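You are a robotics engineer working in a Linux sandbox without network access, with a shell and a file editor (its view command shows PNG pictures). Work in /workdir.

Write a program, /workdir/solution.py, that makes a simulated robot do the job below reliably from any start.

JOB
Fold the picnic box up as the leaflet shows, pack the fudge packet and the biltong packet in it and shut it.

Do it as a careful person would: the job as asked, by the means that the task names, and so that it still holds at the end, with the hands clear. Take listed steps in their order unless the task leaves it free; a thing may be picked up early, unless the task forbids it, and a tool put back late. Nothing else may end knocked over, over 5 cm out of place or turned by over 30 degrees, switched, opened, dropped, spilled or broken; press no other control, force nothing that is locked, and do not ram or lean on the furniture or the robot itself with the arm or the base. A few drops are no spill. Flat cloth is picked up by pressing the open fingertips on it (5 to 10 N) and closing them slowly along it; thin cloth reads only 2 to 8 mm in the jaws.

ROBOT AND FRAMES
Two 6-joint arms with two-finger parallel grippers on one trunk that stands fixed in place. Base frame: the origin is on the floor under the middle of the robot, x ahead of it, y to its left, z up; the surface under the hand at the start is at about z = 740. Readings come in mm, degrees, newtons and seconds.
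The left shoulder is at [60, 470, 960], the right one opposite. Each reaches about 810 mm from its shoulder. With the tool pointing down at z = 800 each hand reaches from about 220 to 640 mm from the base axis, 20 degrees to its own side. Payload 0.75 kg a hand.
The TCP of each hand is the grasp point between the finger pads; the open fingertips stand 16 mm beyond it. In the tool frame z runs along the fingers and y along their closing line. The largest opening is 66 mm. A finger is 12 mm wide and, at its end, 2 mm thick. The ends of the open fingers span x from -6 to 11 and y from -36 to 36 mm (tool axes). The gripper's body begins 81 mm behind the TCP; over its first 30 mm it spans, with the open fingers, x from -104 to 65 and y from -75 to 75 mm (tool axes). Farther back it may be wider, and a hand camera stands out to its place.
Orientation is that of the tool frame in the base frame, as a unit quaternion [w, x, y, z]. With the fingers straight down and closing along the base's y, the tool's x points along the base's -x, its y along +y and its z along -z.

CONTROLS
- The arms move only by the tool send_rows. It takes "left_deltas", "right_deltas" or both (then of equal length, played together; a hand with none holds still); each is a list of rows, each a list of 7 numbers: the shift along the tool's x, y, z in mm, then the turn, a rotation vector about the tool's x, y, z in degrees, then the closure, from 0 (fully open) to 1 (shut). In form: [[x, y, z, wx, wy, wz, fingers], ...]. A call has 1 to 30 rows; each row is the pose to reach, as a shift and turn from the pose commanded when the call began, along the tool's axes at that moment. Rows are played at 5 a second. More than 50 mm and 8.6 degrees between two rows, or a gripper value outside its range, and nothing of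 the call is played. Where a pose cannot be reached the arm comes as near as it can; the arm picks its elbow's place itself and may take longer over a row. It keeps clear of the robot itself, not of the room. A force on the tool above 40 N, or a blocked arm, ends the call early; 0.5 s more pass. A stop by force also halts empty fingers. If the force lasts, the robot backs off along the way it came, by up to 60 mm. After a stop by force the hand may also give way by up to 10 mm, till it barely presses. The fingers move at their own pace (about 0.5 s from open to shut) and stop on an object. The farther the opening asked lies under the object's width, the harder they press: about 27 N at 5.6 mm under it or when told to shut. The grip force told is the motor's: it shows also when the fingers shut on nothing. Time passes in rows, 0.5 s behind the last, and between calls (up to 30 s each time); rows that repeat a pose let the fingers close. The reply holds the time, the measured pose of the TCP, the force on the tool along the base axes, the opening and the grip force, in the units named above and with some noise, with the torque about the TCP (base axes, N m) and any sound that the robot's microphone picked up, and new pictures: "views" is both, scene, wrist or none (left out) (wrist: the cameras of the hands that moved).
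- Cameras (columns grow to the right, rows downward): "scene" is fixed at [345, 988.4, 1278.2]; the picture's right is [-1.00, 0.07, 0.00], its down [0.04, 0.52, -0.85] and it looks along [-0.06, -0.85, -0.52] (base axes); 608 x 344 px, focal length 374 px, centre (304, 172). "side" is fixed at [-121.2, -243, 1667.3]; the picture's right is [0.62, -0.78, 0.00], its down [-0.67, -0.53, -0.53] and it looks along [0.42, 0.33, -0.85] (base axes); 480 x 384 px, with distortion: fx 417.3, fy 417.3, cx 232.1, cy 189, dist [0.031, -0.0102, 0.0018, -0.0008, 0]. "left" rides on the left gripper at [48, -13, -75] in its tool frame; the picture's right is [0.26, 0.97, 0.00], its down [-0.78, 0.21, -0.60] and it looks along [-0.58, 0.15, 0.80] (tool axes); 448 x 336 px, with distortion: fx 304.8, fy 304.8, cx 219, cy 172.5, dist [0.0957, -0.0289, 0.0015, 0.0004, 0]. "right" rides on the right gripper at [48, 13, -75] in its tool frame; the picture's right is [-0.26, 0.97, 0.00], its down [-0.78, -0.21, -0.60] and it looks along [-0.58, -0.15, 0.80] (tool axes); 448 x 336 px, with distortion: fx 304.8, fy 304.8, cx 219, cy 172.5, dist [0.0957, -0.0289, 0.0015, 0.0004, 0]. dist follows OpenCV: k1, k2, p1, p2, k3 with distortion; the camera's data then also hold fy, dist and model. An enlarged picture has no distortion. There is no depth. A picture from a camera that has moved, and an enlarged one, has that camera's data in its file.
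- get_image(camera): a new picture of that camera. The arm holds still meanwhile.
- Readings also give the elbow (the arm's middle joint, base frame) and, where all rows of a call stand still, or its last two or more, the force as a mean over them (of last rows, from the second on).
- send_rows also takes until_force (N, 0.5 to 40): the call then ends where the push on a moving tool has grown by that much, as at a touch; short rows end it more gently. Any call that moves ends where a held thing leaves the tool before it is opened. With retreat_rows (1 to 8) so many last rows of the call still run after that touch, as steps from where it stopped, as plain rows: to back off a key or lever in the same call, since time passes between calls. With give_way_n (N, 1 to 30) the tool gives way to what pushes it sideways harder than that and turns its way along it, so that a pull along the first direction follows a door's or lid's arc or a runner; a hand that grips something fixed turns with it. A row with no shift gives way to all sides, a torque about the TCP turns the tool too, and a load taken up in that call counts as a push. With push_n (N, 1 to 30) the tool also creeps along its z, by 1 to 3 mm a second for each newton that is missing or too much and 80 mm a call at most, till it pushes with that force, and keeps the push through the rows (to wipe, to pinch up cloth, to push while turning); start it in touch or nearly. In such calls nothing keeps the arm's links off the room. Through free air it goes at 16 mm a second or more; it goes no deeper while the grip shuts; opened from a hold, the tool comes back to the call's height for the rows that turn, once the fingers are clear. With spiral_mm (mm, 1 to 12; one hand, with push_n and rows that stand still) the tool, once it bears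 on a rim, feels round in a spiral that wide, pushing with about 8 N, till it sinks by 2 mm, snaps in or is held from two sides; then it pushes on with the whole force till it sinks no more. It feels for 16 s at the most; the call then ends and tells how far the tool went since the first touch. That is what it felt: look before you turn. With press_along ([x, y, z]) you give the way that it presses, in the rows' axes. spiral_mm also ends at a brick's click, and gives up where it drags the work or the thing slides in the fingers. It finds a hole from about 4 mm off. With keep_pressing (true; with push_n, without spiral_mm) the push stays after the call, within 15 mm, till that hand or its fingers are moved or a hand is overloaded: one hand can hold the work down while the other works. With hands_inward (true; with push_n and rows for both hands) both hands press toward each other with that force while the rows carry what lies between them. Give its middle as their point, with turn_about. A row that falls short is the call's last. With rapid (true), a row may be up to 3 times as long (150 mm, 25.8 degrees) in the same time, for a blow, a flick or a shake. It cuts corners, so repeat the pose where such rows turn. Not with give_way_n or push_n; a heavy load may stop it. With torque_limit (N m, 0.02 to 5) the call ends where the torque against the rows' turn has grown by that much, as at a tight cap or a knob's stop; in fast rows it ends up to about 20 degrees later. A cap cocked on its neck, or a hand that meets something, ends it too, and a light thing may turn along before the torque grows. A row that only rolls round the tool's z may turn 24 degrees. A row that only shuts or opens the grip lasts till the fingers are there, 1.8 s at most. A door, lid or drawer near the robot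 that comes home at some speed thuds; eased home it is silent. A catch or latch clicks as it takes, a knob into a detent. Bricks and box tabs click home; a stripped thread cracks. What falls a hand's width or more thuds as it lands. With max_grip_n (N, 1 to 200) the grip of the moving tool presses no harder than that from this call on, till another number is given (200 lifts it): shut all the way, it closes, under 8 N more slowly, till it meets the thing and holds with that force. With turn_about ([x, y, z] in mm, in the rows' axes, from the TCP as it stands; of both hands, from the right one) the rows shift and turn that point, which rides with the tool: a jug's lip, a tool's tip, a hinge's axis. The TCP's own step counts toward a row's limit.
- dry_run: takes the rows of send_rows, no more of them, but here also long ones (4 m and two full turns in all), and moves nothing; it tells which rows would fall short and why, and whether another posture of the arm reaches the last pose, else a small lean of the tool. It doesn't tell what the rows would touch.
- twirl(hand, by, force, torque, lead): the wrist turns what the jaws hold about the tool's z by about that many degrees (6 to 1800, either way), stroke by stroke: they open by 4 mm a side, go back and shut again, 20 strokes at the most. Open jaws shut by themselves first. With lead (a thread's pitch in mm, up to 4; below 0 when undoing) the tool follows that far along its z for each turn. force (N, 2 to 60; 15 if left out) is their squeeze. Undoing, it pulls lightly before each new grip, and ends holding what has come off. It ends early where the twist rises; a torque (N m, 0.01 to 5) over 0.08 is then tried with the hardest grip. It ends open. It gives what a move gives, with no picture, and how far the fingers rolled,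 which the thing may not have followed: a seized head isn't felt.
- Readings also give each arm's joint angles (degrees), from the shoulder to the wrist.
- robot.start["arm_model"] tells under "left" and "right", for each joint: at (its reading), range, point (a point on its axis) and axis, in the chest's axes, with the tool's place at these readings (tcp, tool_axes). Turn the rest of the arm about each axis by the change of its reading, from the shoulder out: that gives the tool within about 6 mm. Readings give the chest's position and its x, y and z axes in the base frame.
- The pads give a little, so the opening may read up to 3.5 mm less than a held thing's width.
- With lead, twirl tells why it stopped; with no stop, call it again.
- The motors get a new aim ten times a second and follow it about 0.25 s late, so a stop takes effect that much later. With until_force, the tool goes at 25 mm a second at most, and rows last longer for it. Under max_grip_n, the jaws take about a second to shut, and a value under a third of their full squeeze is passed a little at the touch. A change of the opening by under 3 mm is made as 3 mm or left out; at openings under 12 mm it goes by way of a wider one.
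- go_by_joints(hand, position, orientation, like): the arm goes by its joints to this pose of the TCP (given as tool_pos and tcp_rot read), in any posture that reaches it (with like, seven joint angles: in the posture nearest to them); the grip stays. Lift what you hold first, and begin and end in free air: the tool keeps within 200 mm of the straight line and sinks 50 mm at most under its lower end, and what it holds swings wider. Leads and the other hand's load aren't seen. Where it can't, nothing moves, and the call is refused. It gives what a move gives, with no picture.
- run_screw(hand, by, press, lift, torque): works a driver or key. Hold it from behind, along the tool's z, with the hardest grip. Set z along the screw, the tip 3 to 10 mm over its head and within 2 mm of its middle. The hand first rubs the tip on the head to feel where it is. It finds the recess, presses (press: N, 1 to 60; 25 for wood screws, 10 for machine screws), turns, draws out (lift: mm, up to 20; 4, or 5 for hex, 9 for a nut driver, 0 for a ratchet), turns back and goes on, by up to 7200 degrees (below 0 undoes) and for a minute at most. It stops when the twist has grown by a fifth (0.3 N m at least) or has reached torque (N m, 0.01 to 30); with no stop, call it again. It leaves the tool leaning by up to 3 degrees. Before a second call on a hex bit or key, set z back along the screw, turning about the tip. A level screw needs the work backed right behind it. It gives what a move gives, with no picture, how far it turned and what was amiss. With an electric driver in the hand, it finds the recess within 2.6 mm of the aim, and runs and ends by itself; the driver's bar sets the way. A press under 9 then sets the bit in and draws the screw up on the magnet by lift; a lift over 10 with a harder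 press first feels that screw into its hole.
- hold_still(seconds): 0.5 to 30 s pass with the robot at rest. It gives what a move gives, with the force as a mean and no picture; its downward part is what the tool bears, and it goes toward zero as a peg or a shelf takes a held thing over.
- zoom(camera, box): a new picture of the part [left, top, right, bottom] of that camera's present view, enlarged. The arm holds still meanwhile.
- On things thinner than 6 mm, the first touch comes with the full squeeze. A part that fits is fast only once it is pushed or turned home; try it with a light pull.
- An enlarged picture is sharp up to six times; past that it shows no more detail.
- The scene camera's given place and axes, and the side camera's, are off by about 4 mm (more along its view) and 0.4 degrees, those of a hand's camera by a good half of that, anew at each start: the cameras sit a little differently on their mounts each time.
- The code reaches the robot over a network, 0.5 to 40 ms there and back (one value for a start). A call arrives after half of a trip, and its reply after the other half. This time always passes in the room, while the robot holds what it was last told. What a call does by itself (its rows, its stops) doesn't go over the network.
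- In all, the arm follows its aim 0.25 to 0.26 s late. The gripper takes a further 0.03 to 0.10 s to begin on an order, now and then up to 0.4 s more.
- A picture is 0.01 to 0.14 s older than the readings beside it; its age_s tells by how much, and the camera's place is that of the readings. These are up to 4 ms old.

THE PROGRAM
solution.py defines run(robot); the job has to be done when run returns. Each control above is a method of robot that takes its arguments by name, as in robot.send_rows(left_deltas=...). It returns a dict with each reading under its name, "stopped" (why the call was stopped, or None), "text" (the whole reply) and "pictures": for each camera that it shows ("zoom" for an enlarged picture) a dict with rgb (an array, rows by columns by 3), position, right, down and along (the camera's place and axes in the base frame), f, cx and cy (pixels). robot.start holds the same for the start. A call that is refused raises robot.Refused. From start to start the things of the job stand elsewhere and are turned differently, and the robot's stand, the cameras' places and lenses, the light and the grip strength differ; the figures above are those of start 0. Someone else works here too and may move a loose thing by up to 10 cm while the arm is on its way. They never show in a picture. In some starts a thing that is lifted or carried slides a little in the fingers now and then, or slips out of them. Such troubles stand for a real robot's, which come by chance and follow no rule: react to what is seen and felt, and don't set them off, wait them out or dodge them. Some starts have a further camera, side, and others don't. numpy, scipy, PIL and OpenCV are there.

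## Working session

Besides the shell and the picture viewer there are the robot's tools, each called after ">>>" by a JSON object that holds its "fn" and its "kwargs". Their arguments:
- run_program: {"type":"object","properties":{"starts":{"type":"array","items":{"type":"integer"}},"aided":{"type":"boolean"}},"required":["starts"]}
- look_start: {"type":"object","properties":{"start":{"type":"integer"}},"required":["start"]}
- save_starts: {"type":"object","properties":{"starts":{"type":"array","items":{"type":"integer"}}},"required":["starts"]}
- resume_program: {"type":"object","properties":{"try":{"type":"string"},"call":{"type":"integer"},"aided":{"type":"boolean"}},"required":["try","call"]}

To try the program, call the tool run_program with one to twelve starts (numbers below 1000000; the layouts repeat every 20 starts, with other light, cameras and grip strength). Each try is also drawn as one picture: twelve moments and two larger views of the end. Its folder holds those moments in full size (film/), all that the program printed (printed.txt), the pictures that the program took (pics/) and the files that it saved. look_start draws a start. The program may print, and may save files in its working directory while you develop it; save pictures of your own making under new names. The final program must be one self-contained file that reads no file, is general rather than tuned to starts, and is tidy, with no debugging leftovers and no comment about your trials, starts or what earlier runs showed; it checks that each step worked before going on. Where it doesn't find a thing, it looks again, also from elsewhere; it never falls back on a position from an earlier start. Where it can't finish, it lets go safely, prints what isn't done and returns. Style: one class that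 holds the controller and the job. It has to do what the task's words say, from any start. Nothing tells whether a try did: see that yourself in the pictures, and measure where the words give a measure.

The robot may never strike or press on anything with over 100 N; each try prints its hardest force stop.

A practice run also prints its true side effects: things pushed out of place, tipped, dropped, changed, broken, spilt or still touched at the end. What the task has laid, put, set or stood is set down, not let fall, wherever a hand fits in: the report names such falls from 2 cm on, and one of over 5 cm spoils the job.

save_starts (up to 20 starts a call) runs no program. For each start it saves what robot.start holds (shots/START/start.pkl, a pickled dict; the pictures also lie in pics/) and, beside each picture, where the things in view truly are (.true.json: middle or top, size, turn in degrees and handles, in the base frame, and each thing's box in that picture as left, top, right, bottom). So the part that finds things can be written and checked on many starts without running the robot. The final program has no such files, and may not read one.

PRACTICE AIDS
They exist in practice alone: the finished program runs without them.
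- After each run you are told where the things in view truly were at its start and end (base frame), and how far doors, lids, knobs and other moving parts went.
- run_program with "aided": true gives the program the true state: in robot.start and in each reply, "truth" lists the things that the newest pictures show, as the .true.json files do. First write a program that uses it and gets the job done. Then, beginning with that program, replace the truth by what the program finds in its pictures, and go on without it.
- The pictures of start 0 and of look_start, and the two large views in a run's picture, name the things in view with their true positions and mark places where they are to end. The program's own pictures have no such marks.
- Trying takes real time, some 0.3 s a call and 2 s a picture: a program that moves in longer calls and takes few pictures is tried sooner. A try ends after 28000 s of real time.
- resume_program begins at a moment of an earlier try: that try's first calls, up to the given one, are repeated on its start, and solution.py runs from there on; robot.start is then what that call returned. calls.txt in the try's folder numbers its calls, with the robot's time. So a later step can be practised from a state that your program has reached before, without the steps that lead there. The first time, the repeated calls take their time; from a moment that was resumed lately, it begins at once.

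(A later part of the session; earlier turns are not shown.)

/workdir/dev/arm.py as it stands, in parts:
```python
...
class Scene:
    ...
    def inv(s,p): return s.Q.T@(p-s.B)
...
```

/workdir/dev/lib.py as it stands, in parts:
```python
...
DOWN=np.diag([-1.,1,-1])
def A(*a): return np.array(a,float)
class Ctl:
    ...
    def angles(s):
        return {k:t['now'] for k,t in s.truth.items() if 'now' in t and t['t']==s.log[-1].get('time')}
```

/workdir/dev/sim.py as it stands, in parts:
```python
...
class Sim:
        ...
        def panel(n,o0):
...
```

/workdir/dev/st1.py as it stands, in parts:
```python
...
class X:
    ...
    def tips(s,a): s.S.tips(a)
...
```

```bash
cd /workdir; cat > /tmp/t.py <<'E'
import pickle,numpy as np
for f in ('lib','kin'): exec(open(f'/workdir/dev/{f}.py').read())
from scipy.optimize import least_squares
K=[k for k in pickle.load(open('/tmp/keep.pkl','rb')) if 'body' in k[-1]]
def boxpts(lo,hi,n=7):
    t=np.linspace(0,1,n); P=[]
    for ax in range(3):
        for a in (0,1):
            for b in (0,1):
                f=np.zeros((n,3)); f[:,ax]=t; f[:,(ax+1)%3]=a; f[:,(ax+2)%3]=b; P.append(f)
    return A(*lo)+np.vstack(P)*(A(*hi)-A(*lo))
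parts={'rail':boxpts((-22,-75,-111),(27,75,-81)),'br':boxpts((-104,-24,-152),(-25,24,-104)),'cam':boxpts((39,-23,-97),(65,-3,-71))}
def dist(P): d=np.c_[P[:,0]-158,np.maximum(P[:,2]-833,790-P[:,2])]; return np.where((d>0).all(1),np.hypot(*d.T),d.max(1)).min()
rows=[]
for R,g,y,z,x,sh,_ in K:
    p=A(x+sh,y,z); G=33*(1-g); F=np.vstack([np.linspace((a,s*(G+2),16),(b,s*(G+28),-75),8) for s in (1,-1) for a,b in ((-2.5,-20),(7.5,25))])
    d={k:dist(P@R.T+p) for k,P in dict(parts,fin=F).items()}
    rows.append((np.degrees(np.arctan2(R[1,1],R[0,1])),R[0,2],R[1,2],g,z,x+sh,*d.values()))
rows=np.array(rows); np.set_printoptions(precision=1,threshold=9999)
m=rows[:,6:].min(1); print(np.percentile(m,[0,5,25,50,75,95,100]))
for j,n in enumerate(('rail','br','cam','fin')):
    s=rows[:,6:].argmin(1)==j; print(n,s.sum(),np.percentile(m[s],[0,10,50,90,100]) if s.any() else '')
s=(rows[:,4]==757)&(abs(rows[:,1])<.01); r=rows[s]; r[:,1:3]*=57; print(r[np.argsort(r[:,0])][::2])
E
python3 /tmp/t.py
```

```text
[-1.9  5.  10.2 15.2 17.  42.1 51. ]
rail 121 [ 5.4  8.8 15.3 17.9 51. ]
br 2 [10.2 10.3 10.6 11.  11.1]
cam 63 [-1.9  1.4  9.  15.3 46. ]
fin 50 [13.  15.4 18.1 47.2 49.5]
[[-180.     0.1  -12.6    1.   757.   248.    14.9   65.9   92.9   61.9]
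 [  -0.    -0.1  -16.     0.   757.   248.    15.1   73.    67.1   29.1]
 [   0.     0.   -31.3    1.   757.   250.    17.    72.3   69.    64. ]
 [   0.     0.   -26.5    1.   757.   250.    17.    73.4   69.    64. ]
 [   0.     0.   -18.     0.   757.   249.    16.    73.6   68.    30. ]
 [   0.     0.    -4.     1.   757.   247.    14.3   71.4   66.    61. ]
 [   0.     0.    -1.2    1.   757.   249.    16.6   72.8   68.    63. ]
 [   0.     0.     0.     1.   757.   250.    17.7   73.5   69.    64. ]
 [   0.     0.     0.     1.   757.   235.     5.4   59.9   54.    49. ]
 [   0.     0.     0.     1.   757.   248.    15.8   71.7   67.    62. ]
 [   0.     0.     0.     1.   757.   248.    15.8   71.7   67.    62. ]
 [   0.     0.     0.     0.   757.   248.    15.8   71.7   67.    29. ]
 [   0.     0.     0.     1.   757.   240.     8.6   64.4   59.    54. ]
 [   0.    -0.3    0.     1.   757.   247.    15.3   71.3   66.3   61.3]
 [  39.7    0.   -24.7    0.   757.   234.    10.7   82.1   15.1   14.3]
 [  65.2    0.     0.     1.   757.   230.    16.8   89.2    3.3   37.6]
 [  90.     0.     0.     0.   757.   231.    46.3  101.9    8.    48. ]
 [  90.     0.   -22.6    1.   757.   232.    47.    99.5    9.    49. ]
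 [  90.     0.    -1.7    0.   757.   230.    45.1  100.7    7.    47. ]
 [  90.     0.     0.     1.   757.   232.    47.3  102.9    9.    49. ]
 [  90.     0.     0.     1.   757.   232.    47.3  102.9    9.    49. ]
 [  90.     0.     0.     0.   757.   232.    47.3  102.9    9.    49. ]
 [  90.     0.   -15.1    1.   757.   230.    45.    98.6    7.    47. ]
 [  90.     0.    -5.2    0.   757.   232.    47.   102.2    9.    49. ]
 [  90.     0.     0.     1.   757.   232.    47.3  102.9    9.    49. ]
 [  95.7    0.     0.     1.   757.   229.    37.    97.6    6.6   43.3]
 [ 105.1    0.   -10.6    1.   757.   225.    21.6   87.5    5.    35.6]
 [ 107.8    0.     0.     1.   757.   224.    18.1   87.1    5.    33.6]
 [ 170.3    0.    -6.4    1.   757.   249.    13.9   75.6   82.9   59.2]
 [ 177.8    0.   -28.3    1.   757.   251.    17.3   70.2   94.3   63.9]
 [ 180.     0.     0.     0.   757.   249.    16.8   72.6   94.    30. ]
 [ 180.     0.   -20.3    1.   757.   249.    16.    67.    94.1   63. ]
 [ 180.     0.     0.     1.   757.   248.    15.8   71.7   93.    62. ]
 [ 180.     0.   -22.6    1.   757.   249.    16.    67.    94.1   63. ]
 [ 180.     0.   -30.1    0.   757.   250.    17.    68.    95.1   31. ]
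 [ 180.     0.    -5.3    0.   757.   249.    16.2   69.3   94.    30. ]
 [ 180.     0.   -15.7    1.   757.   250.    17.    68.    95.    64. ]
 [ 180.     0.   -31.8    0.   757.   248.    15.    66.    93.1   29. ]
 [ 180.     0.   -20.8    1.   757.   250.    17.    68.    95.1   64. ]]
```

```bash
cd /workdir; cat >> /tmp/t.py <<'E'
print('--'); s=m>18.5; r=rows[s]; r[:,1:3]*=57; print(r[np.argsort(r[:,0])])
s=(rows[:,6:].argmin(1)==2)&(m>11)&(m<18.5); r=rows[s]; r[:,1:3]*=57; print(r[np.argsort(r[:,0])])
E
python3 /tmp/t.py | sed -n '/^--/,$p'
```

```text
--
[[-178.7   11.8   -5.9    1.   798.2  242.    26.2   63.7   82.1   50.9]
 [-178.1    4.1  -25.8    1.   814.4  231.    38.6   48.5   94.4   51.8]
 [-169.2    0.   -16.5    0.   811.9  227.    54.5   56.2   98.4   21.7]
 [-149.6   -1.9    0.     1.   815.3  220.    65.4   88.4  101.3   46.4]
 [-148.1   -9.3    0.     1.   783.2  227.    43.1   66.1  104.6   52. ]
 [ -38.4   -5.1  -12.2    1.   827.8  211.    65.3  103.9   84.6   42.3]
 [ -15.1    0.     0.     0.   781.6  238.    29.7   60.4   70.7   22.8]
 [  -6.1   -9.2    0.     1.   774.8  226.    34.6   71.2   62.7   52.9]
 [  -1.5   -2.7  -30.8    1.   825.6  220.    49.   103.7   46.    48.9]
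 [  -0.2   -0.7  -16.9    0.   788.4  234.    25.8   82.1   54.1   21.4]
 [   0.     0.   -21.3    1.   824.6  220.    56.7  104.6   51.2   48.8]
 [   0.     0.   -12.1    1.   819.5  221.    60.   101.3   58.1   49.5]
 [   0.     0.    -3.3    0.   809.7  225.    56.    92.6   62.1   20.7]
 [   0.     0.     0.     0.   808.7  227.    56.7   91.6   65.6   22.5]
 [   0.     0.     0.     0.   823.6  219.    71.6  101.6   72.4   18.6]
 [   0.     0.     0.     1.   838.5  212.    86.5  113.6   82.6   47.2]
 [   0.     2.6    0.     1.   806.5  229.    51.    87.2   62.3   52.8]
 [   0.   -13.6    0.     0.   757.   222.    23.1   72.4   58.6   23.2]
 [   3.5   -0.6    0.     0.   806.9  226.    55.7   91.1   61.6   20.4]
 [  13.3    0.     0.     1.   816.5  223.    64.5   99.5   61.1   48.7]
 [  50.4    0.     0.     1.   831.4  208.    79.4  115.8   69.4   35.4]
 [  53.5   -8.8    0.     0.   783.2  220.    41.5   98.5   31.6   22.9]
 [  65.1    0.     0.     1.   818.8  206.    66.8  108.3   56.8   30.2]
 [  87.3    0.     0.     1.   786.2  201.    36.4   88.    24.2   22.2]
 [  90.   -11.2    0.     1.   794.3  187.    49.6   94.2   38.9   18.6]
 [ 146.9  -10.5   -5.1    1.   757.   229.    18.6   86.6   52.9   48.7]
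 [ 171.2  -10.5    0.     0.   757.   227.    19.3   74.8   75.3   21.4]
 [ 178.8    0.   -13.4    1.   824.1  219.    64.2   78.2   93.7   49.3]
 [ 179.8  -13.    -0.9    1.   757.   220.    21.    68.8   81.2   52. ]
 [ 180.   -14.1    0.     0.   757.   222.    24.    73.3   84.5   23.9]
 [ 180.     0.     0.     1.   794.1  232.    42.1   82.1   83.4   54.4]
 [ 180.     0.     0.     1.   777.3  234.    25.3   71.    80.5   51.7]
 [ 180.    14.6    0.     1.   838.3  216.    64.4  100.    86.1   46.2]
 [ 180.     7.1    0.     0.   790.6  237.    28.7   71.6   78.5   18.8]
 [ 180.     0.     0.     1.   832.3  214.    80.3  108.1   91.8   47.5]]
[[ 47.2  -5.6  -3.6   0.  757.3 230.   17.   89.3  15.9  20.9]
 [ 64.8   0.  -21.7   0.  757.  239.   33.6  99.7  12.2  35.4]
 [ 85.3  10.8 -31.9   1.  757.  255.   50.2 100.6  13.6  56.4]
 [ 88.    0.  -25.6   1.  757.  236.   50.8 103.9  12.3  52.3]
 [ 90.   12.4 -18.9   1.  757.  256.   47.5 100.9  13.5  57.3]
 [ 90.    6.    0.    1.  757.  246.   52.6 106.3  14.6  55.3]
 [ 90.   11.5   0.    1.  757.  255.   52.6 105.1  14.7  57.3]
 [ 90.   -8.1 -34.8   1.  757.  224.   50.8 105.5  11.8  51.9]
 [ 90.    8.6   0.    1.  757.  251.   53.6 106.6  15.6  57. ]
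 [ 90.    1.2 -24.7   1.  757.  238.   50.6 103.   13.2  53.4]
 [ 90.   10.8   0.    1.  757.  255.   54.  106.5  15.9  58.3]
 [ 90.    0.  -28.5   0.  757.  237.   52.  104.   14.   54. ]
 [ 90.   12.6   0.    1.  757.  257.   52.7 105.   14.8  58. ]
 [ 90.   11.1   0.    0.  757.  255.   53.4 105.9  15.4  57.9]
 [ 90.    7.3 -12.    0.  757.  249.   51.2 105.   15.4  56.6]
 [ 90.    3.6  -8.    1.  757.  239.   48.3 102.5  11.1  51.3]
 [ 90.   10.3   0.    0.  757.  251.   50.7 103.4  12.7  54.8]
 [ 90.    8.4   0.    0.  757.  249.   51.9 105.   13.8  55.2]
 [ 98.9   3.8  -7.3   1.  782.1 213.   21.1  85.1  16.8  25.7]]
```

```bash
cd /workdir
cat > /tmp/t.py <<'E'
import pickle,glob,numpy as np,cv2
T=[];Hs=[]
for d in sorted(glob.glob('/workdir/runs/050_*')):
    L=pickle.load(open(d+'/log.pkl','rb')); P=[r['pictures'] for r in L[1:] if r.get('pictures')]
    for h in ('left','right'):
        X=np.concatenate([cv2.GaussianBlur(p[h]['rgb'].astype('f'),(0,0),1)[::2,::2].reshape(-1,3) for p in P if h in p]); X=X[X.max(1)>70]+4
        a,b=np.log(X[:,0]/X[:,1]),np.log(X[:,2]/X[:,1]); Hh=np.histogram2d(-b,a,bins=(130,130),range=((-.4,1.8),(-.7,1.5)))[0]
        im=cv2.applyColorMap((np.log1p(Hh)/np.log(3000)*255).clip(0,255).astype('u1'),cv2.COLORMAP_INFERNO); im[23:24]=90; im[:,41:42]=90; Hs.append(cv2.resize(im,(195,195)))
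    T+=[cv2.resize(P[0][h]['rgb'][...,::-1],(195,146),interpolation=cv2.INTER_AREA) for h in ('left','right')]
cv2.imwrite('/workdir/dev/m.png',np.vstack([np.vstack([np.hstack(T[i:i+8]),np.hstack(Hs[i:i+8])]) for i in (0,8,16)]))
E
python3 /tmp/t.py
```

```text
(no output)
```

View /workdir/dev/m.png

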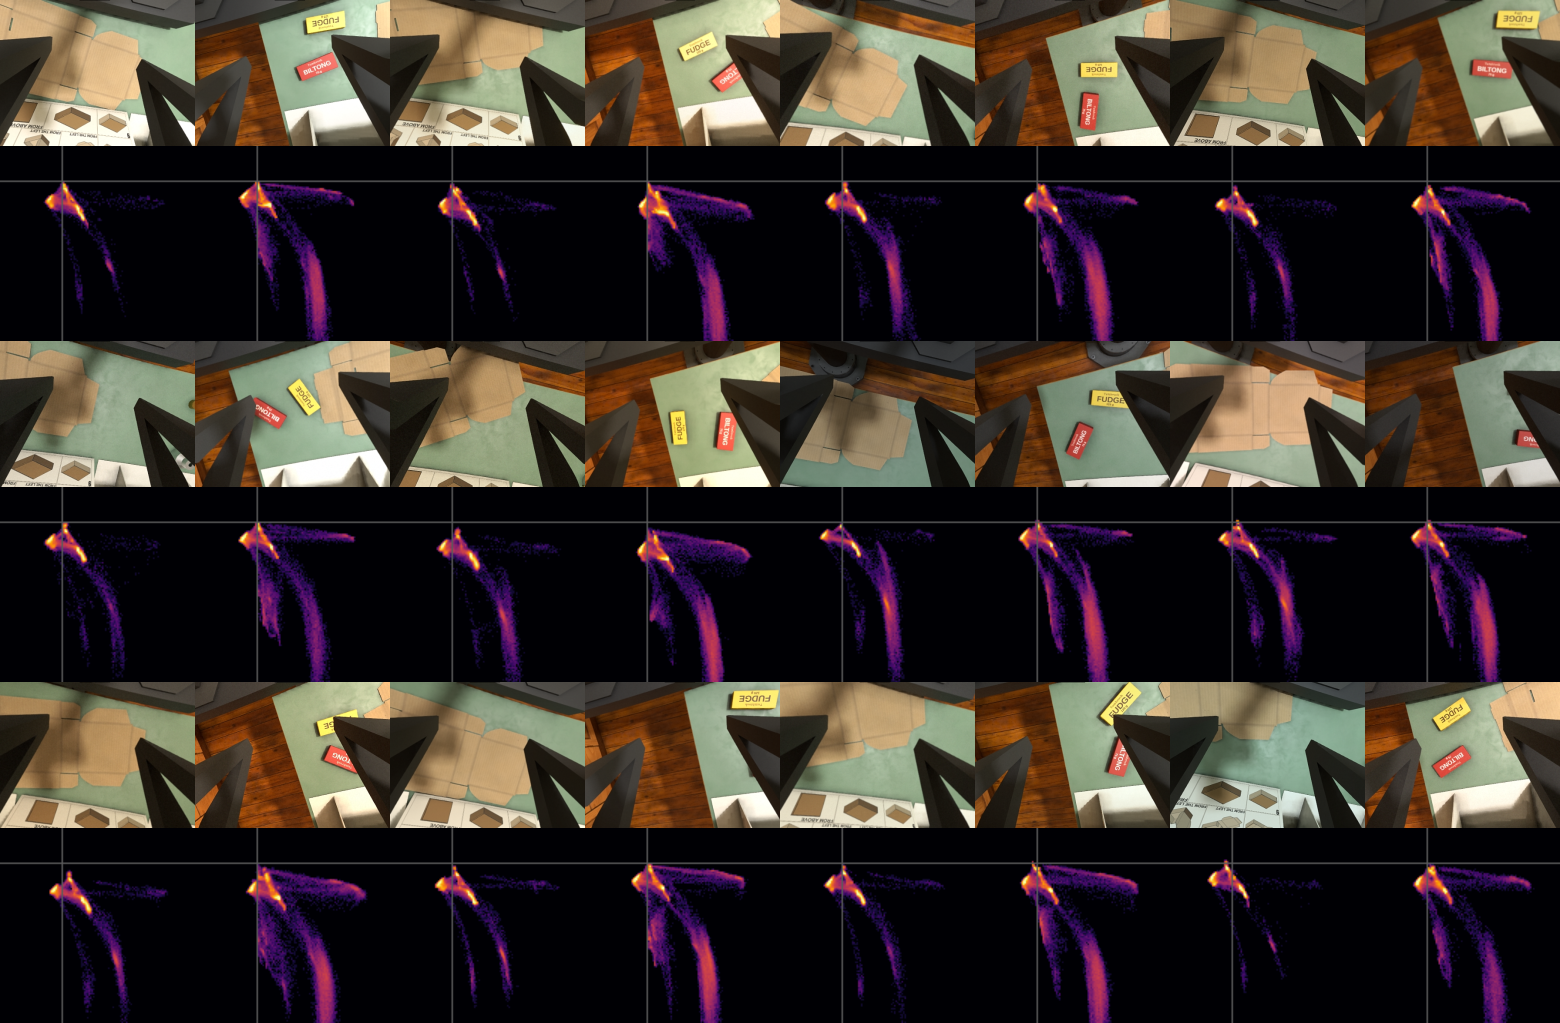

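```bash
cd /workdir; mkdir -p src; cat > src/p1.py <<'E'
"""Fold the picnic box as its leaflet shows, pack the two packets in it and shut it.

Lengths are in mm, angles in degrees, forces in N. The box frame has its origin on the table under
the middle of the floor panel, u across the box (away from the robot), v toward the lid and z up.
"""
import math
import re
from types import SimpleNamespace

import cv2
import numpy as np
from scipy.optimize import least_squares
from scipy.spatial.distance import cdist
from scipy.spatial.transform import Rotation


def vec(*values):
    return np.array(values, float)


def sin(angle):
    return math.sin(math.radians(angle))


def cos(angle):
    return math.cos(math.radians(angle))


def atan2(y, x):
    return math.degrees(math.atan2(y, x))


def norm(v):
    return float(np.linalg.norm(v))


def rot(turn):
    """The matrix of a rotation vector."""
    return cv2.Rodrigues(np.radians(np.asarray(turn, float)))[0]


def unrot(matrix):
    """The rotation vector of a matrix."""
    axis = vec(matrix[2, 1] - matrix[1, 2], matrix[0, 2] - matrix[2, 0], matrix[1, 0] - matrix[0, 1]) / 2
    return axis * atan2(norm(axis), (np.trace(matrix) - 1) / 2) / max(norm(axis), 1e-12)


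def rx(angle):
    return rot((angle, 0, 0))


def ry(angle):
    return rot((0, angle, 0))


def rz(angle):
    return rot((0, 0, angle))


def mirrored(outline, across=1, along=1):
    return [(u * across, v * along) for u, v in outline]


def cuboid(low, high, count=2):
    """Points along the edges of a cuboid."""
    grid = np.stack(np.meshgrid(*[np.linspace(0, 1, count)] * 3), -1).reshape(-1, 3)
    return vec(*low) + grid[(grid % 1 == 0).sum(1) >= 2] * (vec(*high) - vec(*low))


TABLE = 740.0
NONE, UP = vec(0, 0, 0), vec(0, 0, 1)
DOWN = np.diag([-1.0, 1.0, -1.0])

# The arms: six joints, soft and with friction.
JOINT_RANGE = vec((-175, 175), (-104, 70), (2, 178), (-175, 175), (-105, 126), (-175, 175))
UPPER_ARM, FOREARM, HAND = vec(60, 0, 300), 300.0, 200.0
STIFFNESS = np.radians(vec(60, 265, 227, 60, 45, 10.4))  # N m per degree
FRICTION = vec(0.3, 0.68, 0.3, 0.1, 0.2, 0.3)  # degrees by which a joint trails its command
SAG = vec(0, 0.43, 0.1, 0, 0.22, 0)
WIDEST = 66.0
HAND_SHAPE = np.vstack([
    cuboid((-22, -75, -111), (27, 75, -81), 9),
    cuboid((-104, -24, -152), (-25, 24, -104), 5),
    cuboid((39, -23, -97), (62, 23, -68), 3),
    cuboid((-32, -35, -230), (32, 35, -120), 5),
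    *[np.linspace((tip, 35 * side, 16), (root, 61 * side, -75), 8)
      for side in (1, -1) for tip, root in ((-2.5, -20), (7.5, 25))]])
SHELF_FRONT, SHELF_BOTTOM, SHELF_TOP = 158.0, 790.0, 833.0
KEEP_OUT = 19.0  # the robot's own margin round its shelf and between its hands
LEAFLET_LEAN, LEAFLET_HEIGHT = 0.364, 270.0
# Spread of what is calibrated: joint zeros, shoulder place, camera place, camera turn.
CALIBRATION_MEAN = vec(0, 0, 0, 0, 0, 0, 6, 0, 2.5, 0, 0, 0, 0, 0, 0)
CALIBRATION_SPREAD = vec(1, 1, 1, 3, 3, 3, 4, 4, 4, 2.5, 2.5, 2.5, 0.25, 0.25, 0.25)

# The blank. Each panel: its parent, a point on its crease, the crease's axis and its outline.
CARD = 2.8
SIDE = [(86.5, -88.3), (139.7, -88.3), (139.7, 88.3), (86.5, 88.3)]
EAR = [(89.5, 88.2), (137.7, 88.2), (137.7, 128), (127.7, 147.5), (89.5, 147.5)]
WING = [(82.2, 151), (90, 152.5), (99.5, 158.5), (109, 169), (118, 183), (126.7, 200), (126.7, 293), (82.2, 310.5)]
INNER = [(30, -202.5), (32.5, -205.3), (63.5, -205.3), (66, -202.5), (81.5, -202.5), (83.7, -151.3)]
PANELS = {
    "floor": (None, None, None, [(-86.5, -91.5), (86.5, -91.5), (86.5, 91.7), (-86.5, 91.7)]),
    "far side": ("floor", (86.5, 0), (0, -1), SIDE),
    "near side": ("floor", (-86.5, 0), (0, 1), mirrored(SIDE, -1)),
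    "far back ear": ("far side", (0, 88.2), (1, 0), EAR),
    "near back ear": ("near side", (0, 88.2), (1, 0), mirrored(EAR, -1)),
    "far front ear": ("far side", (0, -88.2), (-1, 0), mirrored(EAR, 1, -1)),
    "near front ear": ("near side", (0, -88.2), (-1, 0), mirrored(EAR, -1, -1)),
    "front wall": ("floor", (0, -91.5), (-1, 0), [(-88, -144.5), (88, -144.5), (88, -91.5), (-88, -91.5)]),
    "wall top": ("front wall", (0, -144.5), (-1, 0), [(-84, -151.3), (84, -151.3), (84, -144.5), (-84, -144.5)]),
    "inner wall": ("wall top", (0, -151.3), (-1, 0), INNER + mirrored(INNER, -1)[::-1]),
    "back wall": ("floor", (0, 91.7), (1, 0), [(-86.5, 91.7), (86.5, 91.7), (86.5, 144.7), (-86.5, 144.7)]),
    "lid": ("back wall", (0, 144.7), (1, 0), [(-82.2, 144.7), (82.2, 144.7), (82.2, 318.1), (-82.2, 318.1)]),
    "far wing": ("lid", (82.2, 0), (0, -1), WING),
    "near wing": ("lid", (-82.2, 0), (0, 1), mirrored(WING, -1)),
    "flap": ("lid", (0, 318.1), (1, 0), [(-77.5, 318.1), (77.5, 318.1), (65.7, 361.5), (-65.7, 361.5)]),
}
FAR_NEAR = {1: "far", -1: "near"}
PACKETS = {"biltong": vec(120, 50, 22), "fudge": vec(110, 45, 22)}


class PicnicBoxJob:
    """The controller of both arms, the reading of the hand cameras and the job itself."""

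    def __init__(self, robot):
        self.robot = robot
        self.reading = robot.start
        self.left, self.right = self.arms = [self.new_arm("left", 1), self.new_arm("right", -1)]
        self.box = None  # x, y and yaw of the box frame
        self.folds = {name: 0.0 for name in PANELS if name != "floor"}
        self.rims = {name: self.rim_points(panel[3]) for name, panel in PANELS.items()}
        self.packets = {}
        self.surveys = []
        self.leaflet_x, self.edge_x = 478.0, 0.0
        self.clicked = False

E
cat > src/p2.py <<'E'
    # ---- Kinematics ----

    def new_arm(self, name, side):
        picture = self.robot.start["pictures"][name]
        arm = SimpleNamespace(name=name, side=side, shoulder=vec(60, 470 * side, 960), fix=CALIBRATION_MEAN.copy(),
                              gap=WIDEST, trim=-SAG, green=None)
        point, rotation = self.read_pose(arm)
        left, _, right = np.linalg.svd(np.stack([picture["right"], picture["down"], picture["along"]], 1))
        arm.mount = rotation.T @ (picture["position"] - point), rotation.T @ left @ right
        self.resync(arm)
        return arm

    def read_pose(self, arm):
        w, x, y, z = self.reading[arm.name + "_tcp_rot"]
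        return vec(*self.reading[arm.name + "_tool_pos"]), Rotation.from_quat([x, y, z, w]).as_matrix()

    def read_joints(self, arm):
        return self.inverse(arm, *self.read_pose(arm))

    @staticmethod
    def links(arm, q):
        """The tool's pose for these joint angles, with each joint's axis and a point on it."""
        base = rz(q[0])
        elbow = arm.shoulder + base @ ry(q[1]) @ UPPER_ARM
        fore = base @ ry(q[1] + q[2])
        wrist = elbow + fore[:, 2] * FOREARM
        twist = fore @ rz(q[3])
        tool = twist @ ry(q[4]) @ rz(q[5])
        axes = [UP, base[:, 1], base[:, 1], fore[:, 2], twist[:, 1], tool[:, 2]]
        return wrist + tool[:, 2] * HAND, tool, axes, [arm.shoulder, arm.shoulder, elbow, wrist, wrist, wrist]

    @staticmethod
    def inverse(arm, point, rotation):
        x, y, z = point - rotation[:, 2] * HAND - arm.shoulder
        upper, offset = norm(UPPER_ARM), atan2(UPPER_ARM[0], UPPER_ARM[2])
        bend = (x * x + y * y + z * z - upper ** 2 - FOREARM ** 2) / (2 * upper * FOREARM)
        if abs(bend) > 1:
            raise RuntimeError(f"the {arm.name} arm does not reach that far")
        bend = math.degrees(math.acos(bend))
        rise = atan2(math.hypot(x, y), z) - atan2(FOREARM * sin(bend), upper + FOREARM * cos(bend))
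        wrist = (rz(atan2(y, x)) @ ry(rise + bend)).T @ rotation
        return vec(atan2(y, x), rise - offset, bend + offset, atan2(wrist[1, 2], wrist[0, 2]),
                   atan2(math.hypot(wrist[0, 2], wrist[1, 2]), wrist[2, 2]), atan2(wrist[2, 1], -wrist[2, 0]))

    def true_pose(self, arm, q, fix=None):
        """Where the tool truly is when the motors read these angles."""
        fix = arm.fix if fix is None else fix
        point, rotation = self.links(arm, q + fix[:6])[:2]
        return point + fix[6:9], rotation

    def joints_for(self, arm, point, rotation):
        q = self.inverse(arm, point - arm.fix[6:9], rotation) - arm.fix[:6]
        if (q < JOINT_RANGE[:, 0] + 2).any() or (q > JOINT_RANGE[:, 1] - 2).any():
            raise RuntimeError(f"a joint of the {arm.name} arm would be at its end")
        return q

    @staticmethod
    def tip(finger=0, gap=0.0):
        """The tip of a finger (+1 or -1 along the tool's y) or, with 0, the point between both tips."""
        return vec(2.5, finger * gap / 2, 16)

    def tip_pose(self, arm, finger=0, q=None):
        """The place of a fingertip and the tool's rotation: as aimed at, or at the given joint angles."""
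        point, rotation = self.true_pose(arm, arm.q if q is None else q)
        return point + rotation @ self.tip(finger, arm.gap), rotation

    def tip_error(self, arm, finger=0):
        return self.tip_pose(arm, finger, self.read_joints(arm))[0] - self.tip_pose(arm, finger)[0]

    def hand_points(self, arm, q, true=True):
        point, rotation = self.true_pose(arm, q) if true else self.links(arm, q)[:2]
        return point + HAND_SHAPE @ rotation.T

    def room(self, arm, q):
        """How many mm this posture has to spare toward the robot's shelf and the leaflets."""
        def from_shelf(points):
            ahead, beyond = points[:, 0] - SHELF_FRONT, np.maximum(points[:, 2] - SHELF_TOP, SHELF_BOTTOM - points[:, 2])
            return np.where((ahead > 0) & (beyond > 0), np.hypot(ahead, beyond), np.maximum(ahead, beyond)).min()

        points = self.hand_points(arm, q)
        height = points[:, 2] - TABLE
        leaflet = np.maximum(self.leaflet_x + LEAFLET_LEAN * height - points[:, 0], height - LEAFLET_HEIGHT).min()
        return min(from_shelf(self.hand_points(arm, q, False)) - KEEP_OUT, from_shelf(points) - 6, leaflet - 6)

    def room_at(self, arm, point, rotation, finger=0, gap=0.0):
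        """The same for a pose of a fingertip, with the arm's reach counted in."""
        try:
            q = self.joints_for(arm, point - rotation @ self.tip(finger, gap), rotation)
        except RuntimeError:
            return -100.0
        return min(self.room(arm, q), q[2] - 30, 67 - q[1], q[4] - 12)

E
cat > src/p4.py <<'E'
    # ---- The model of the box ----

    @staticmethod
    def rim_points(outline):
        """Points along a panel's outline: u, v, the rim's direction and its outward normal."""
        outline = np.array(outline, float)
        outward = np.sign(cv2.contourArea(outline.astype(np.float32), True))
        rows = []
        for start, end in zip(outline, np.roll(outline, -1, 0)):
            length = norm(end - start)
            way = (end - start) / length
            rows += [(*(start + way * s), *way, way[1] * outward, -way[0] * outward) for s in np.arange(3, length - 2.9, 5)]
        return np.array(rows)

    @staticmethod
    def panel_frames(box, folds):
        """For each panel the rotation and shift that take its flat u, v into the base frame."""
        frames = {"floor": (rz(box[2]), vec(box[0], box[1], TABLE + CARD / 2))}
        for name, (parent, crease, axis, _) in list(PANELS.items())[1:]:
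            rotation, shift = frames[parent]
            turned = rotation @ rot(vec(*axis, 0) * folds[name])
            frames[name] = turned, shift + (rotation - turned) @ vec(*crease, 0)
        return frames

    def panels(self, box, folds):
        return [np.array(PANELS[name][3]) @ rotation[:, :2].T + shift
                for name, (rotation, shift) in self.panel_frames(box, folds).items()]

    @staticmethod
    def packet_corners(name, pose, floor=TABLE):
        size = PACKETS[name]
        return [cuboid(size * (-0.5, -0.5, 0), size * (0.5, 0.5, 1)) @ rz(pose[2]).T + (pose[0], pose[1], floor)]

    def at(self, u, v, z, box=None):
        """A point of the box frame in the base frame."""
        x, y, yaw = self.box if box is None else box
        return vec(x, y, TABLE) + rz(yaw) @ vec(u, v, z)

    def way(self, u, v, z=0):
        return rz(self.box[2]) @ vec(u, v, z)

    # ---- Pictures ----

    def camera_pose(self, arm, q, fix=None):
        fix = arm.fix if fix is None else fix
        point, rotation = self.true_pose(arm, q, fix)
        return point + rotation @ (arm.mount[0] + fix[9:12]), rotation @ arm.mount[1] @ rot(fix[12:15])

    def view_of(self, arm, picture):
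        """Sort a hand camera's pixels by their colour, which is taken relative to that of the table."""
        rgb = cv2.GaussianBlur(picture["rgb"].astype(np.float32), (0, 0), 0.8) + 4
        warm, blue, light = np.log(rgb[..., 0] / rgb[..., 1]), np.log(rgb[..., 2] / rgb[..., 1]), rgb.max(2)
        greenish = (warm < -0.09) & (blue < warm + 0.14) & (blue > -0.55) & (light > 70) & (light < 245)
        if greenish.mean() > 0.04 or arm.green is None:
            arm.green = np.median(warm[greenish]), np.median(blue[greenish])
        warm, blue, lit = warm - arm.green[0], blue - arm.green[1], light > 48
        colours = {
            "table": lit & (warm < 0.09) & (blue < 0.13) & (blue > -0.2),
            "card": lit & ((warm > 0.24) | (light > 250) & (warm > 0.12)) & (warm < 0.66) & (blue < -0.03) & (blue > -0.9 * warm - 0.04),
            "white": (light > 150) & (warm > 0.07) & (warm < 0.34) & (blue > 0.06),
            "ground": lit & (warm > 0.6) & (blue < -0.45) & (blue < -0.6 * warm),
            "fudge": (light > 80) & (warm > 0.08) & (blue < -0.3) & (blue < 0.1 - 2.2 * warm),
            "biltong": lit & (warm > 0.62) & (blue > -0.22 * warm),
        }
        q = self.read_joints(arm)
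        view = SimpleNamespace(arm=arm, q=q, lens=picture, colours={name: mask.astype(np.float32) for name, mask in colours.items()},
                               tint=(rgb[..., 0] - rgb[..., 1]) / (rgb.sum(2) + 40))
        view.eye, view.axes = self.camera_pose(arm, q)
        return view

    @staticmethod
    def sample(view, image, places):
        """What an image of this view shows at places (x, y) of the table; 0 outside the picture."""
        rays = (np.concatenate([places, np.full_like(places[..., :1], TABLE)], -1) - view.eye) @ view.axes
        x, y = (rays[..., i] / np.maximum(rays[..., 2], 1e-3) for i in (0, 1))
        lens = view.lens
        k1, k2, p1, p2, k3 = lens.get("dist", (0, 0, 0, 0, 0))
        r2 = np.minimum(x * x + y * y, 1.5)
        scale = 1 + r2 * (k1 + r2 * (k2 + r2 * k3))
        column = lens["cx"] - 0.5 + lens["f"] * (x * scale + 2 * p1 * x * y + p2 * (r2 + 2 * x * x))
        row = lens["cy"] - 0.5 + lens.get("fy", lens["f"]) * (y * scale + p1 * (r2 + 2 * y * y) + 2 * p2 * x * y)
        return cv2.remap(image, *(np.clip(a, -9, 9999).astype(np.float32) for a in (column, row)), cv2.INTER_LINEAR)

    @staticmethod
    def shadow(eye, points):
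        """The places of the table that these points hide from an eye."""
        return eye[:2] + (points[:, :2] - eye[:2]) * ((eye[2] - TABLE) / np.maximum(eye[2] - points[:, 2], 20))[:, None]

    @staticmethod
    def grid(corner, shape, cell):
        return np.stack(np.meshgrid(np.arange(shape[1]), np.arange(shape[0])), -1) * float(cell) + corner

    @staticmethod
    def paint(outlines, corner, shape, cell):
        mask = np.zeros(shape, np.uint8)
        for outline in outlines:
            cv2.fillConvexPoly(mask, cv2.convexHull(np.round((outline - corner) / cell * 16).astype(np.int32)), 1, shift=4)
        return mask

    @staticmethod
    def evidence(view, thing):
        """For each pixel: +1 where it speaks for this thing, below 0 where it speaks against it."""
        colours = view.colours
        if thing == "card":
            return colours["card"] - colours["table"] - 0.5 * (colours["ground"] + colours["white"])
        return cv2.morphologyEx(colours[thing], cv2.MORPH_CLOSE, np.ones((5, 5))) * 2 - np.minimum(
            1, colours["table"] + colours["card"] + colours["ground"] + cv2.morphologyEx(colours[thing], cv2.MORPH_CLOSE, np.ones((5, 5))))

    def match(self, views, thing, solids, guess, reach, turns, cell):
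        """The pose (x, y, yaw) near a guess at which a shape covers most of its colour, and that area."""
        steps = int(reach / cell)
        shapes = [[[self.shadow(view.eye, solid) for solid in solids(guess + (0, 0, turn))] for turn in turns] for view in views]
        extent = np.vstack([outline for by_view in shapes for shape in by_view for outline in shape])
        corner = extent.min(0) - cell
        size = tuple(((extent.max(0) - corner) / cell + 2).astype(int)[::-1])
        places = self.grid(corner - steps * cell, np.add(size, 2 * steps), cell)
        scores = 0
        for view, by_view in zip(views, shapes):
            seen = self.sample(view, self.evidence(view, thing), places)
            scores = scores + np.array([cv2.matchTemplate(seen, self.paint(shape, corner, size, cell).astype(np.float32), cv2.TM_CCORR)
                                        for shape in by_view]) * cell ** 2
        offsets = np.arange(-steps, steps + 1) * cell
        scores -= np.hypot(offsets, offsets[:, None]) + np.abs(turns)[:, None, None] * 0.5
        weights = np.exp((scores - scores.max()) / (12 * cell)) * (scores > scores.max() - 36 * cell)
        turn, row, column = np.unravel_index(scores.argmax(), scores.shape)
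        near = np.ix_(*(np.arange(max(i - 3, 0), min(i + 4, n)) for i, n in zip((turn, row, column), scores.shape)))
        weights = weights[near] / weights[near].sum()
        return guess + [(weights * a).sum() for a in (offsets[near[2]], offsets[near[1]], np.asarray(turns)[near[0]])], scores.max()

    def edges(self, view, box, folds, reach):
        """Where the picture shows card against table near the outline that the model throws on the table."""
        frames = self.panel_frames(box, folds)
        corner = box[:2] - 600
        covered = self.paint([self.shadow(view.eye, panel) for panel in self.panels(box, folds)], corner, (1200, 1200), 1)
        found = []
        for name, (rotation, shift) in frames.items():
            rim = self.rims[name]
            eye = rotation.T @ (view.eye - shift)
            rim_hidden = ((eye[:2] - rim[:, :2]) * rim[:, 4:6]).sum(1) < 0
            local = np.c_[rim[:, :2], rim_hidden * np.sign(eye[2]) * CARD / 2]
            points = local @ rotation.T + shift
            places = self.shadow(view.eye, points)
            along, out = (self.shadow(view.eye, points + rim[:, i:i + 2] @ rotation[:, :2].T) - places for i in (2, 4))
            normals = along[:, ::-1] * (1, -1) / np.linalg.norm(along, axis=1)[:, None]
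            normals *= np.sign((normals * out).sum(1))[:, None]
            free = [covered[tuple(np.clip(places + normals * d - corner + 0.5, 0, 1199).astype(int).T[::-1])] == 0 for d in (3, 7)]
            keep = free[0] & free[1]
            found.append(np.c_[np.full(keep.sum(), len(found)), local[keep], places[keep], normals[keep]])
        found = np.vstack(found)
        places, normals = found[:, 4:6], found[:, 6:8]
        rays = np.c_[places, np.full(len(places), TABLE)] - view.eye
        distance = np.linalg.norm(rays, axis=1)
        pixel = distance / view.lens["f"] / np.sqrt(1 - ((rays[:, :2] * normals).sum(1) / distance) ** 2)
        offsets = np.arange(-reach - 5, reach + 5.1, 0.5)
        lines = places[:, None] + (offsets * pixel[:, None])[..., None] * normals[:, None]
        tint, card, table = (self.sample(view, image, lines) for image in (view.tint, view.colours["card"], view.colours["table"]))
        step = (tint[:, 7:-13] - tint[:, 13:-7]) * (np.maximum(card[:, :-20], card[:, 4:-16]) > 0.5) * (np.maximum(table[:, 20:], table[:, 16:-4]) > 0.5)
        best = (step * np.exp(-(offsets[10:-10] / reach / 1.5) ** 2)).argmax(1)
        rows = np.arange(len(best))
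        good = step[rows, best] > 0.02
        hits = lines[rows, best + 10]
        return SimpleNamespace(panel=found[good, 0].astype(int), local=found[good, 1:4], normals=normals[good], pixel=pixel[good],
                               rays=(np.c_[hits, np.full(len(hits), TABLE)] - view.eye)[good] @ view.axes)

    def fit(self, view, box, spread, loose=(), reaches=(12, 6, 4, 3)):
        """Fit the camera's pose, the box's pose and the loose folds to the edges in a view.

        spread holds how unsure each of these 9 + len(loose) numbers is.
        """
        def state(x):
            folds = {name: angle + dict(zip(loose, x[9:])).get(name, 0) for name, angle in self.folds.items()}
            return SimpleNamespace(**{**vars(view), "eye": view.eye + x[:3], "axes": rot(x[3:6]) @ view.axes}), box + x[6:9], folds

        def misses(x):
            moved, pose, folds = state(x)
            rotations, shifts = (np.array(a)[seen.panel] for a in zip(*self.panel_frames(pose, folds).values()))
            model = self.shadow(moved.eye, np.einsum("nij,nj->ni", rotations, seen.local) + shifts)
            return ((model - self.shadow(moved.eye, moved.eye + seen.rays @ moved.axes.T)) * seen.normals).sum(1) / seen.pixel

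        x, prior = np.zeros(len(spread)), np.diag(1 / np.square(spread))
        for reach in reaches:
            seen = self.edges(*state(x), reach)
            if len(seen.pixel) < 15:
                return None
            miss = misses(x)
            slopes = np.stack([(misses(x + step) - miss) / 0.01 for step in np.eye(len(x)) * 0.01], 1)
            change = np.zeros(len(x))
            for width in np.maximum(0.7, reach / vec(3, 4, 6, 8, 10, 12)):
                left = miss + slopes @ change
                weights = 0.3 / width ** 2 / (1 + (left / width / 2) ** 2) ** 2
                information = slopes.T @ (slopes * weights[:, None])
                change -= np.linalg.solve(information + prior, slopes.T @ (weights * left) + prior @ (x + change))
            x += change
        moved, pose, folds = state(x)
        return SimpleNamespace(view=moved, box=pose, folds=folds, information=information, agreeing=int((np.abs(left) < 1.5).sum()),
                               unsure=np.sqrt(np.diag(np.linalg.inv(information + prior))), wrong=self.mismatch(moved, pose, folds))

    def mismatch(self, view, box, folds, slack=2):
        """The area in which a view shows table for the model's card, or card on the table beside it."""
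        corner, shape = box[:2] - (330, 330), (250, 220)
        places = self.grid(corner, shape, 3)
        model = self.paint([self.shadow(view.eye, panel) for panel in self.panels(box, folds)], corner, shape, 3)
        kernel = np.ones((2 * slack + 1,) * 2, np.uint8)
        beside = (cv2.dilate(model, np.ones((21, 21))) - cv2.dilate(model, kernel)) * (places[..., 0] < self.leaflet_x)
        wrong = (self.sample(view, view.colours["table"], places) > 0.9) * cv2.erode(model, kernel)
        wrong += (self.sample(view, view.colours["card"], places) > 0.9) * beside
        return 9.0 * cv2.erode(wrong.astype(np.uint8), np.ones((2, 2))).sum()

    # ---- Calibration on the flat blank ----

    def sight_blank(self, view, box):
        """Where a camera truly is relative to the flat blank, and how well each direction of that is known."""
        rough, area = self.match([view], "card", lambda pose: self.panels(pose, self.folds), box, 70, np.arange(-9, 10, 3), 4)
        fit = area > 3000 and self.fit(view, rough, vec(15, 15, 15, 4, 4, 4, 0.01, 0.01, 0.01), reaches=(24, 16, 10, 6, 4, 3))
        if not fit or fit.agreeing < 30 or fit.wrong > 1500:
            return None
        information = fit.information[:6, :6] + np.eye(6) * 1e-6
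        spread = np.linalg.inv(information) + np.diag(vec(0.3, 0.3, 0.3, 0.06, 0.06, 0.06) ** 2)
        return SimpleNamespace(view=view, eye=fit.view.eye, axes=fit.view.axes, box=fit.box, weight=np.linalg.cholesky(np.linalg.inv(spread)).T)

    def adjust(self):
        """Find both arms' errors, and the blank's pose in each survey, that explain all sightings best."""
        def misses(x):
            rows = [(x[:30] - np.tile(CALIBRATION_MEAN, 2)) / np.tile(CALIBRATION_SPREAD, 2)]
            for survey, box in zip(self.surveys, x[30:].reshape(-1, 3)):
                for sight in survey.sights:
                    arm = sight.view.arm
                    eye, axes = self.camera_pose(arm, sight.view.q, x[:15] if arm is self.left else x[15:30])
                    back = rz(sight.box[2] - box[2])
                    eye = self.at(0, 0, 0, sight.box) + back @ (eye - self.at(0, 0, 0, box))
                    rows.append(sight.weight @ np.r_[eye - sight.eye, unrot(back @ axes @ sight.axes.T)])
            return np.concatenate(rows)

        start = np.concatenate([arm.fix for arm in self.arms] + [survey.box for survey in self.surveys])
        x = least_squares(misses, start, method="lm", max_nfev=8 * len(start)).x
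        self.left.fix, self.right.fix = x[:15], x[15:30]
        for survey, box in zip(self.surveys, x[30:].reshape(-1, 3)):
            survey.box = self.box = box
            for view in survey.views:
                view.eye, view.axes = self.camera_pose(view.arm, view.q)
        return np.linalg.norm(misses(x)[30:].reshape(-1, 6), axis=1)

E
cat > dev/tv.py <<'E'
import pickle,glob,sys,time
src=''.join(open(f'/workdir/src/p{i}.py').read() for i in (1,2,4))+'''
    def resync(self,arm): pass
'''
exec(src); np.set_printoptions(precision=1,suppress=True,linewidth=200)
def load(d):
    L=pickle.load(open(d+'/log.pkl','rb')); J=PicnicBoxJob(SimpleNamespace(start=L[0])); V=[]
    for r in L[1:]:
        J.reading=r
        for a in J.arms:
            if a.name in r.get('pictures',{}): V.append(J.view_of(a,r['pictures'][a.name]))
    T={t['name']:t for r in L for t in r.get('truth',[])}
    return J,V,T
def calib(J,V):
    J.leaflet_x=700
    box,area=J.match(V[:6:2],'card',lambda p:J.panels(p,J.folds),vec(340,140,0),200,np.arange(-48,49,4),6)
    S=SimpleNamespace(box=box,views=V,sights=[]); J.surveys=[S]; J.leaflet_x=478; ok=''
    for v in V:
        s=J.sight_blank(v,S.box); ok+='.x'[s is None]
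        if s: S.sights.append(s)
    return box,ok,J.adjust()
if __name__=='__main__':
  for d in sorted(glob.glob('/workdir/runs/050_*')):
    J,V,T=load(d); t=time.time(); box,ok,res=calib(J,V); b=T['picnic box']; tr=vec(*b['centre'][:2],b['yaw'])
    print(d[-7:],ok,'rough',box-tr,'final',J.box-tr,'res',res,f'{time.time()-t:.1f}s')
E
python3 dev/tv.py
```

```text
_start0 .x.x........ rough [26. -9.  2.] final [ 0.1  2.9 -0.3] res [1.2 1.3 1.2 1.2 0.8 0.9 1.2 0.9 1.2 0.6] 2.0s
_start1 .x.x.x.x.xxx rough [17.  2.  1.] final [-1.3 -1.6 -0.8] res [1.2 1.8 1.7 0.8 1. ] 1.4s
start10 .x.......... rough [ 9. -7.  2.] final [ 4.2 -0.2 -0. ] res [1.1 0.5 0.8 1.2 1.1 1.6 1.  1.1 0.5 1.  0.6] 2.3s
start11 .x.x........ rough [ 4.  -7.3 -0. ] final [5.  3.3 1.1] res [0.6 1.4 1.4 0.8 1.  0.7 1.  0.8 1.6 0.7] 2.0s
start15 ............ rough [  9.5 -13.    0. ] final [ 5.4  2.7 -0. ] res [1.5 0.9 1.  1.4 0.8 1.1 1.3 1.2 1.5 1.  1.6 1. ] 2.4s
start16 .x.x........ rough [16.  2.  2.] final [ 0.5  1.5 -0. ] res [1.2 2.1 1.7 0.5 1.4 1.1 2.  0.4 1.6 0.6] 2.0s
start17 .x.x........ rough [24. 36.  0.] final [11.1 -3.1 -0.2] res [ 2.2  2.8  3.3  1.6  3.5  1.9  4.9  1.5 10.   2. ] 2.2s
_start2 .x.x........ rough [ 0.3 35.  -6. ] final [ 9.3 -0.2 -0.4] res [1.2 1.  1.9 0.6 1.9 1.  1.  0.6 1.6 0.7] 2.0s
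_start3 .x.......... rough [12. 28. -1.] final [ 6.1 -0.3  0.1] res [1.3 1.4 0.7 1.1 0.7 0.6 0.8 1.1 0.8 1.7 0.7] 2.0s
_start5 .x.x........ rough [ 9.  7. -3.] final [ 4.2 -4.3 -0.7] res [0.9 0.7 1.6 1.6 1.  0.9 0.9 1.3 1.4 0.7] 1.7s
_start7 .x.x........ rough [ -7. -25.  -1.] final [ 9.4  2.6 -0.1] res [1.4 1.7 1.6 2.2 1.5 1.1 1.4 1.7 2.  1.2] 1.8s
_start8 ............ rough [-3. -8.  0.] final [7.5 2.5 0.5] res [0.8 1.  1.3 1.6 1.2 1.4 1.1 0.2 1.6 1.4 1.7 0.8] 2.2s
numpy/_core/fromnumeric.py:3860: RuntimeWarning: Mean of empty slice.
  return _methods._mean(a, axis=axis, dtype=dtype,
numpy/_core/_methods.py:144: RuntimeWarning: invalid value encountered in divide
  ret = ret.dtype.type(ret / rcount)
```

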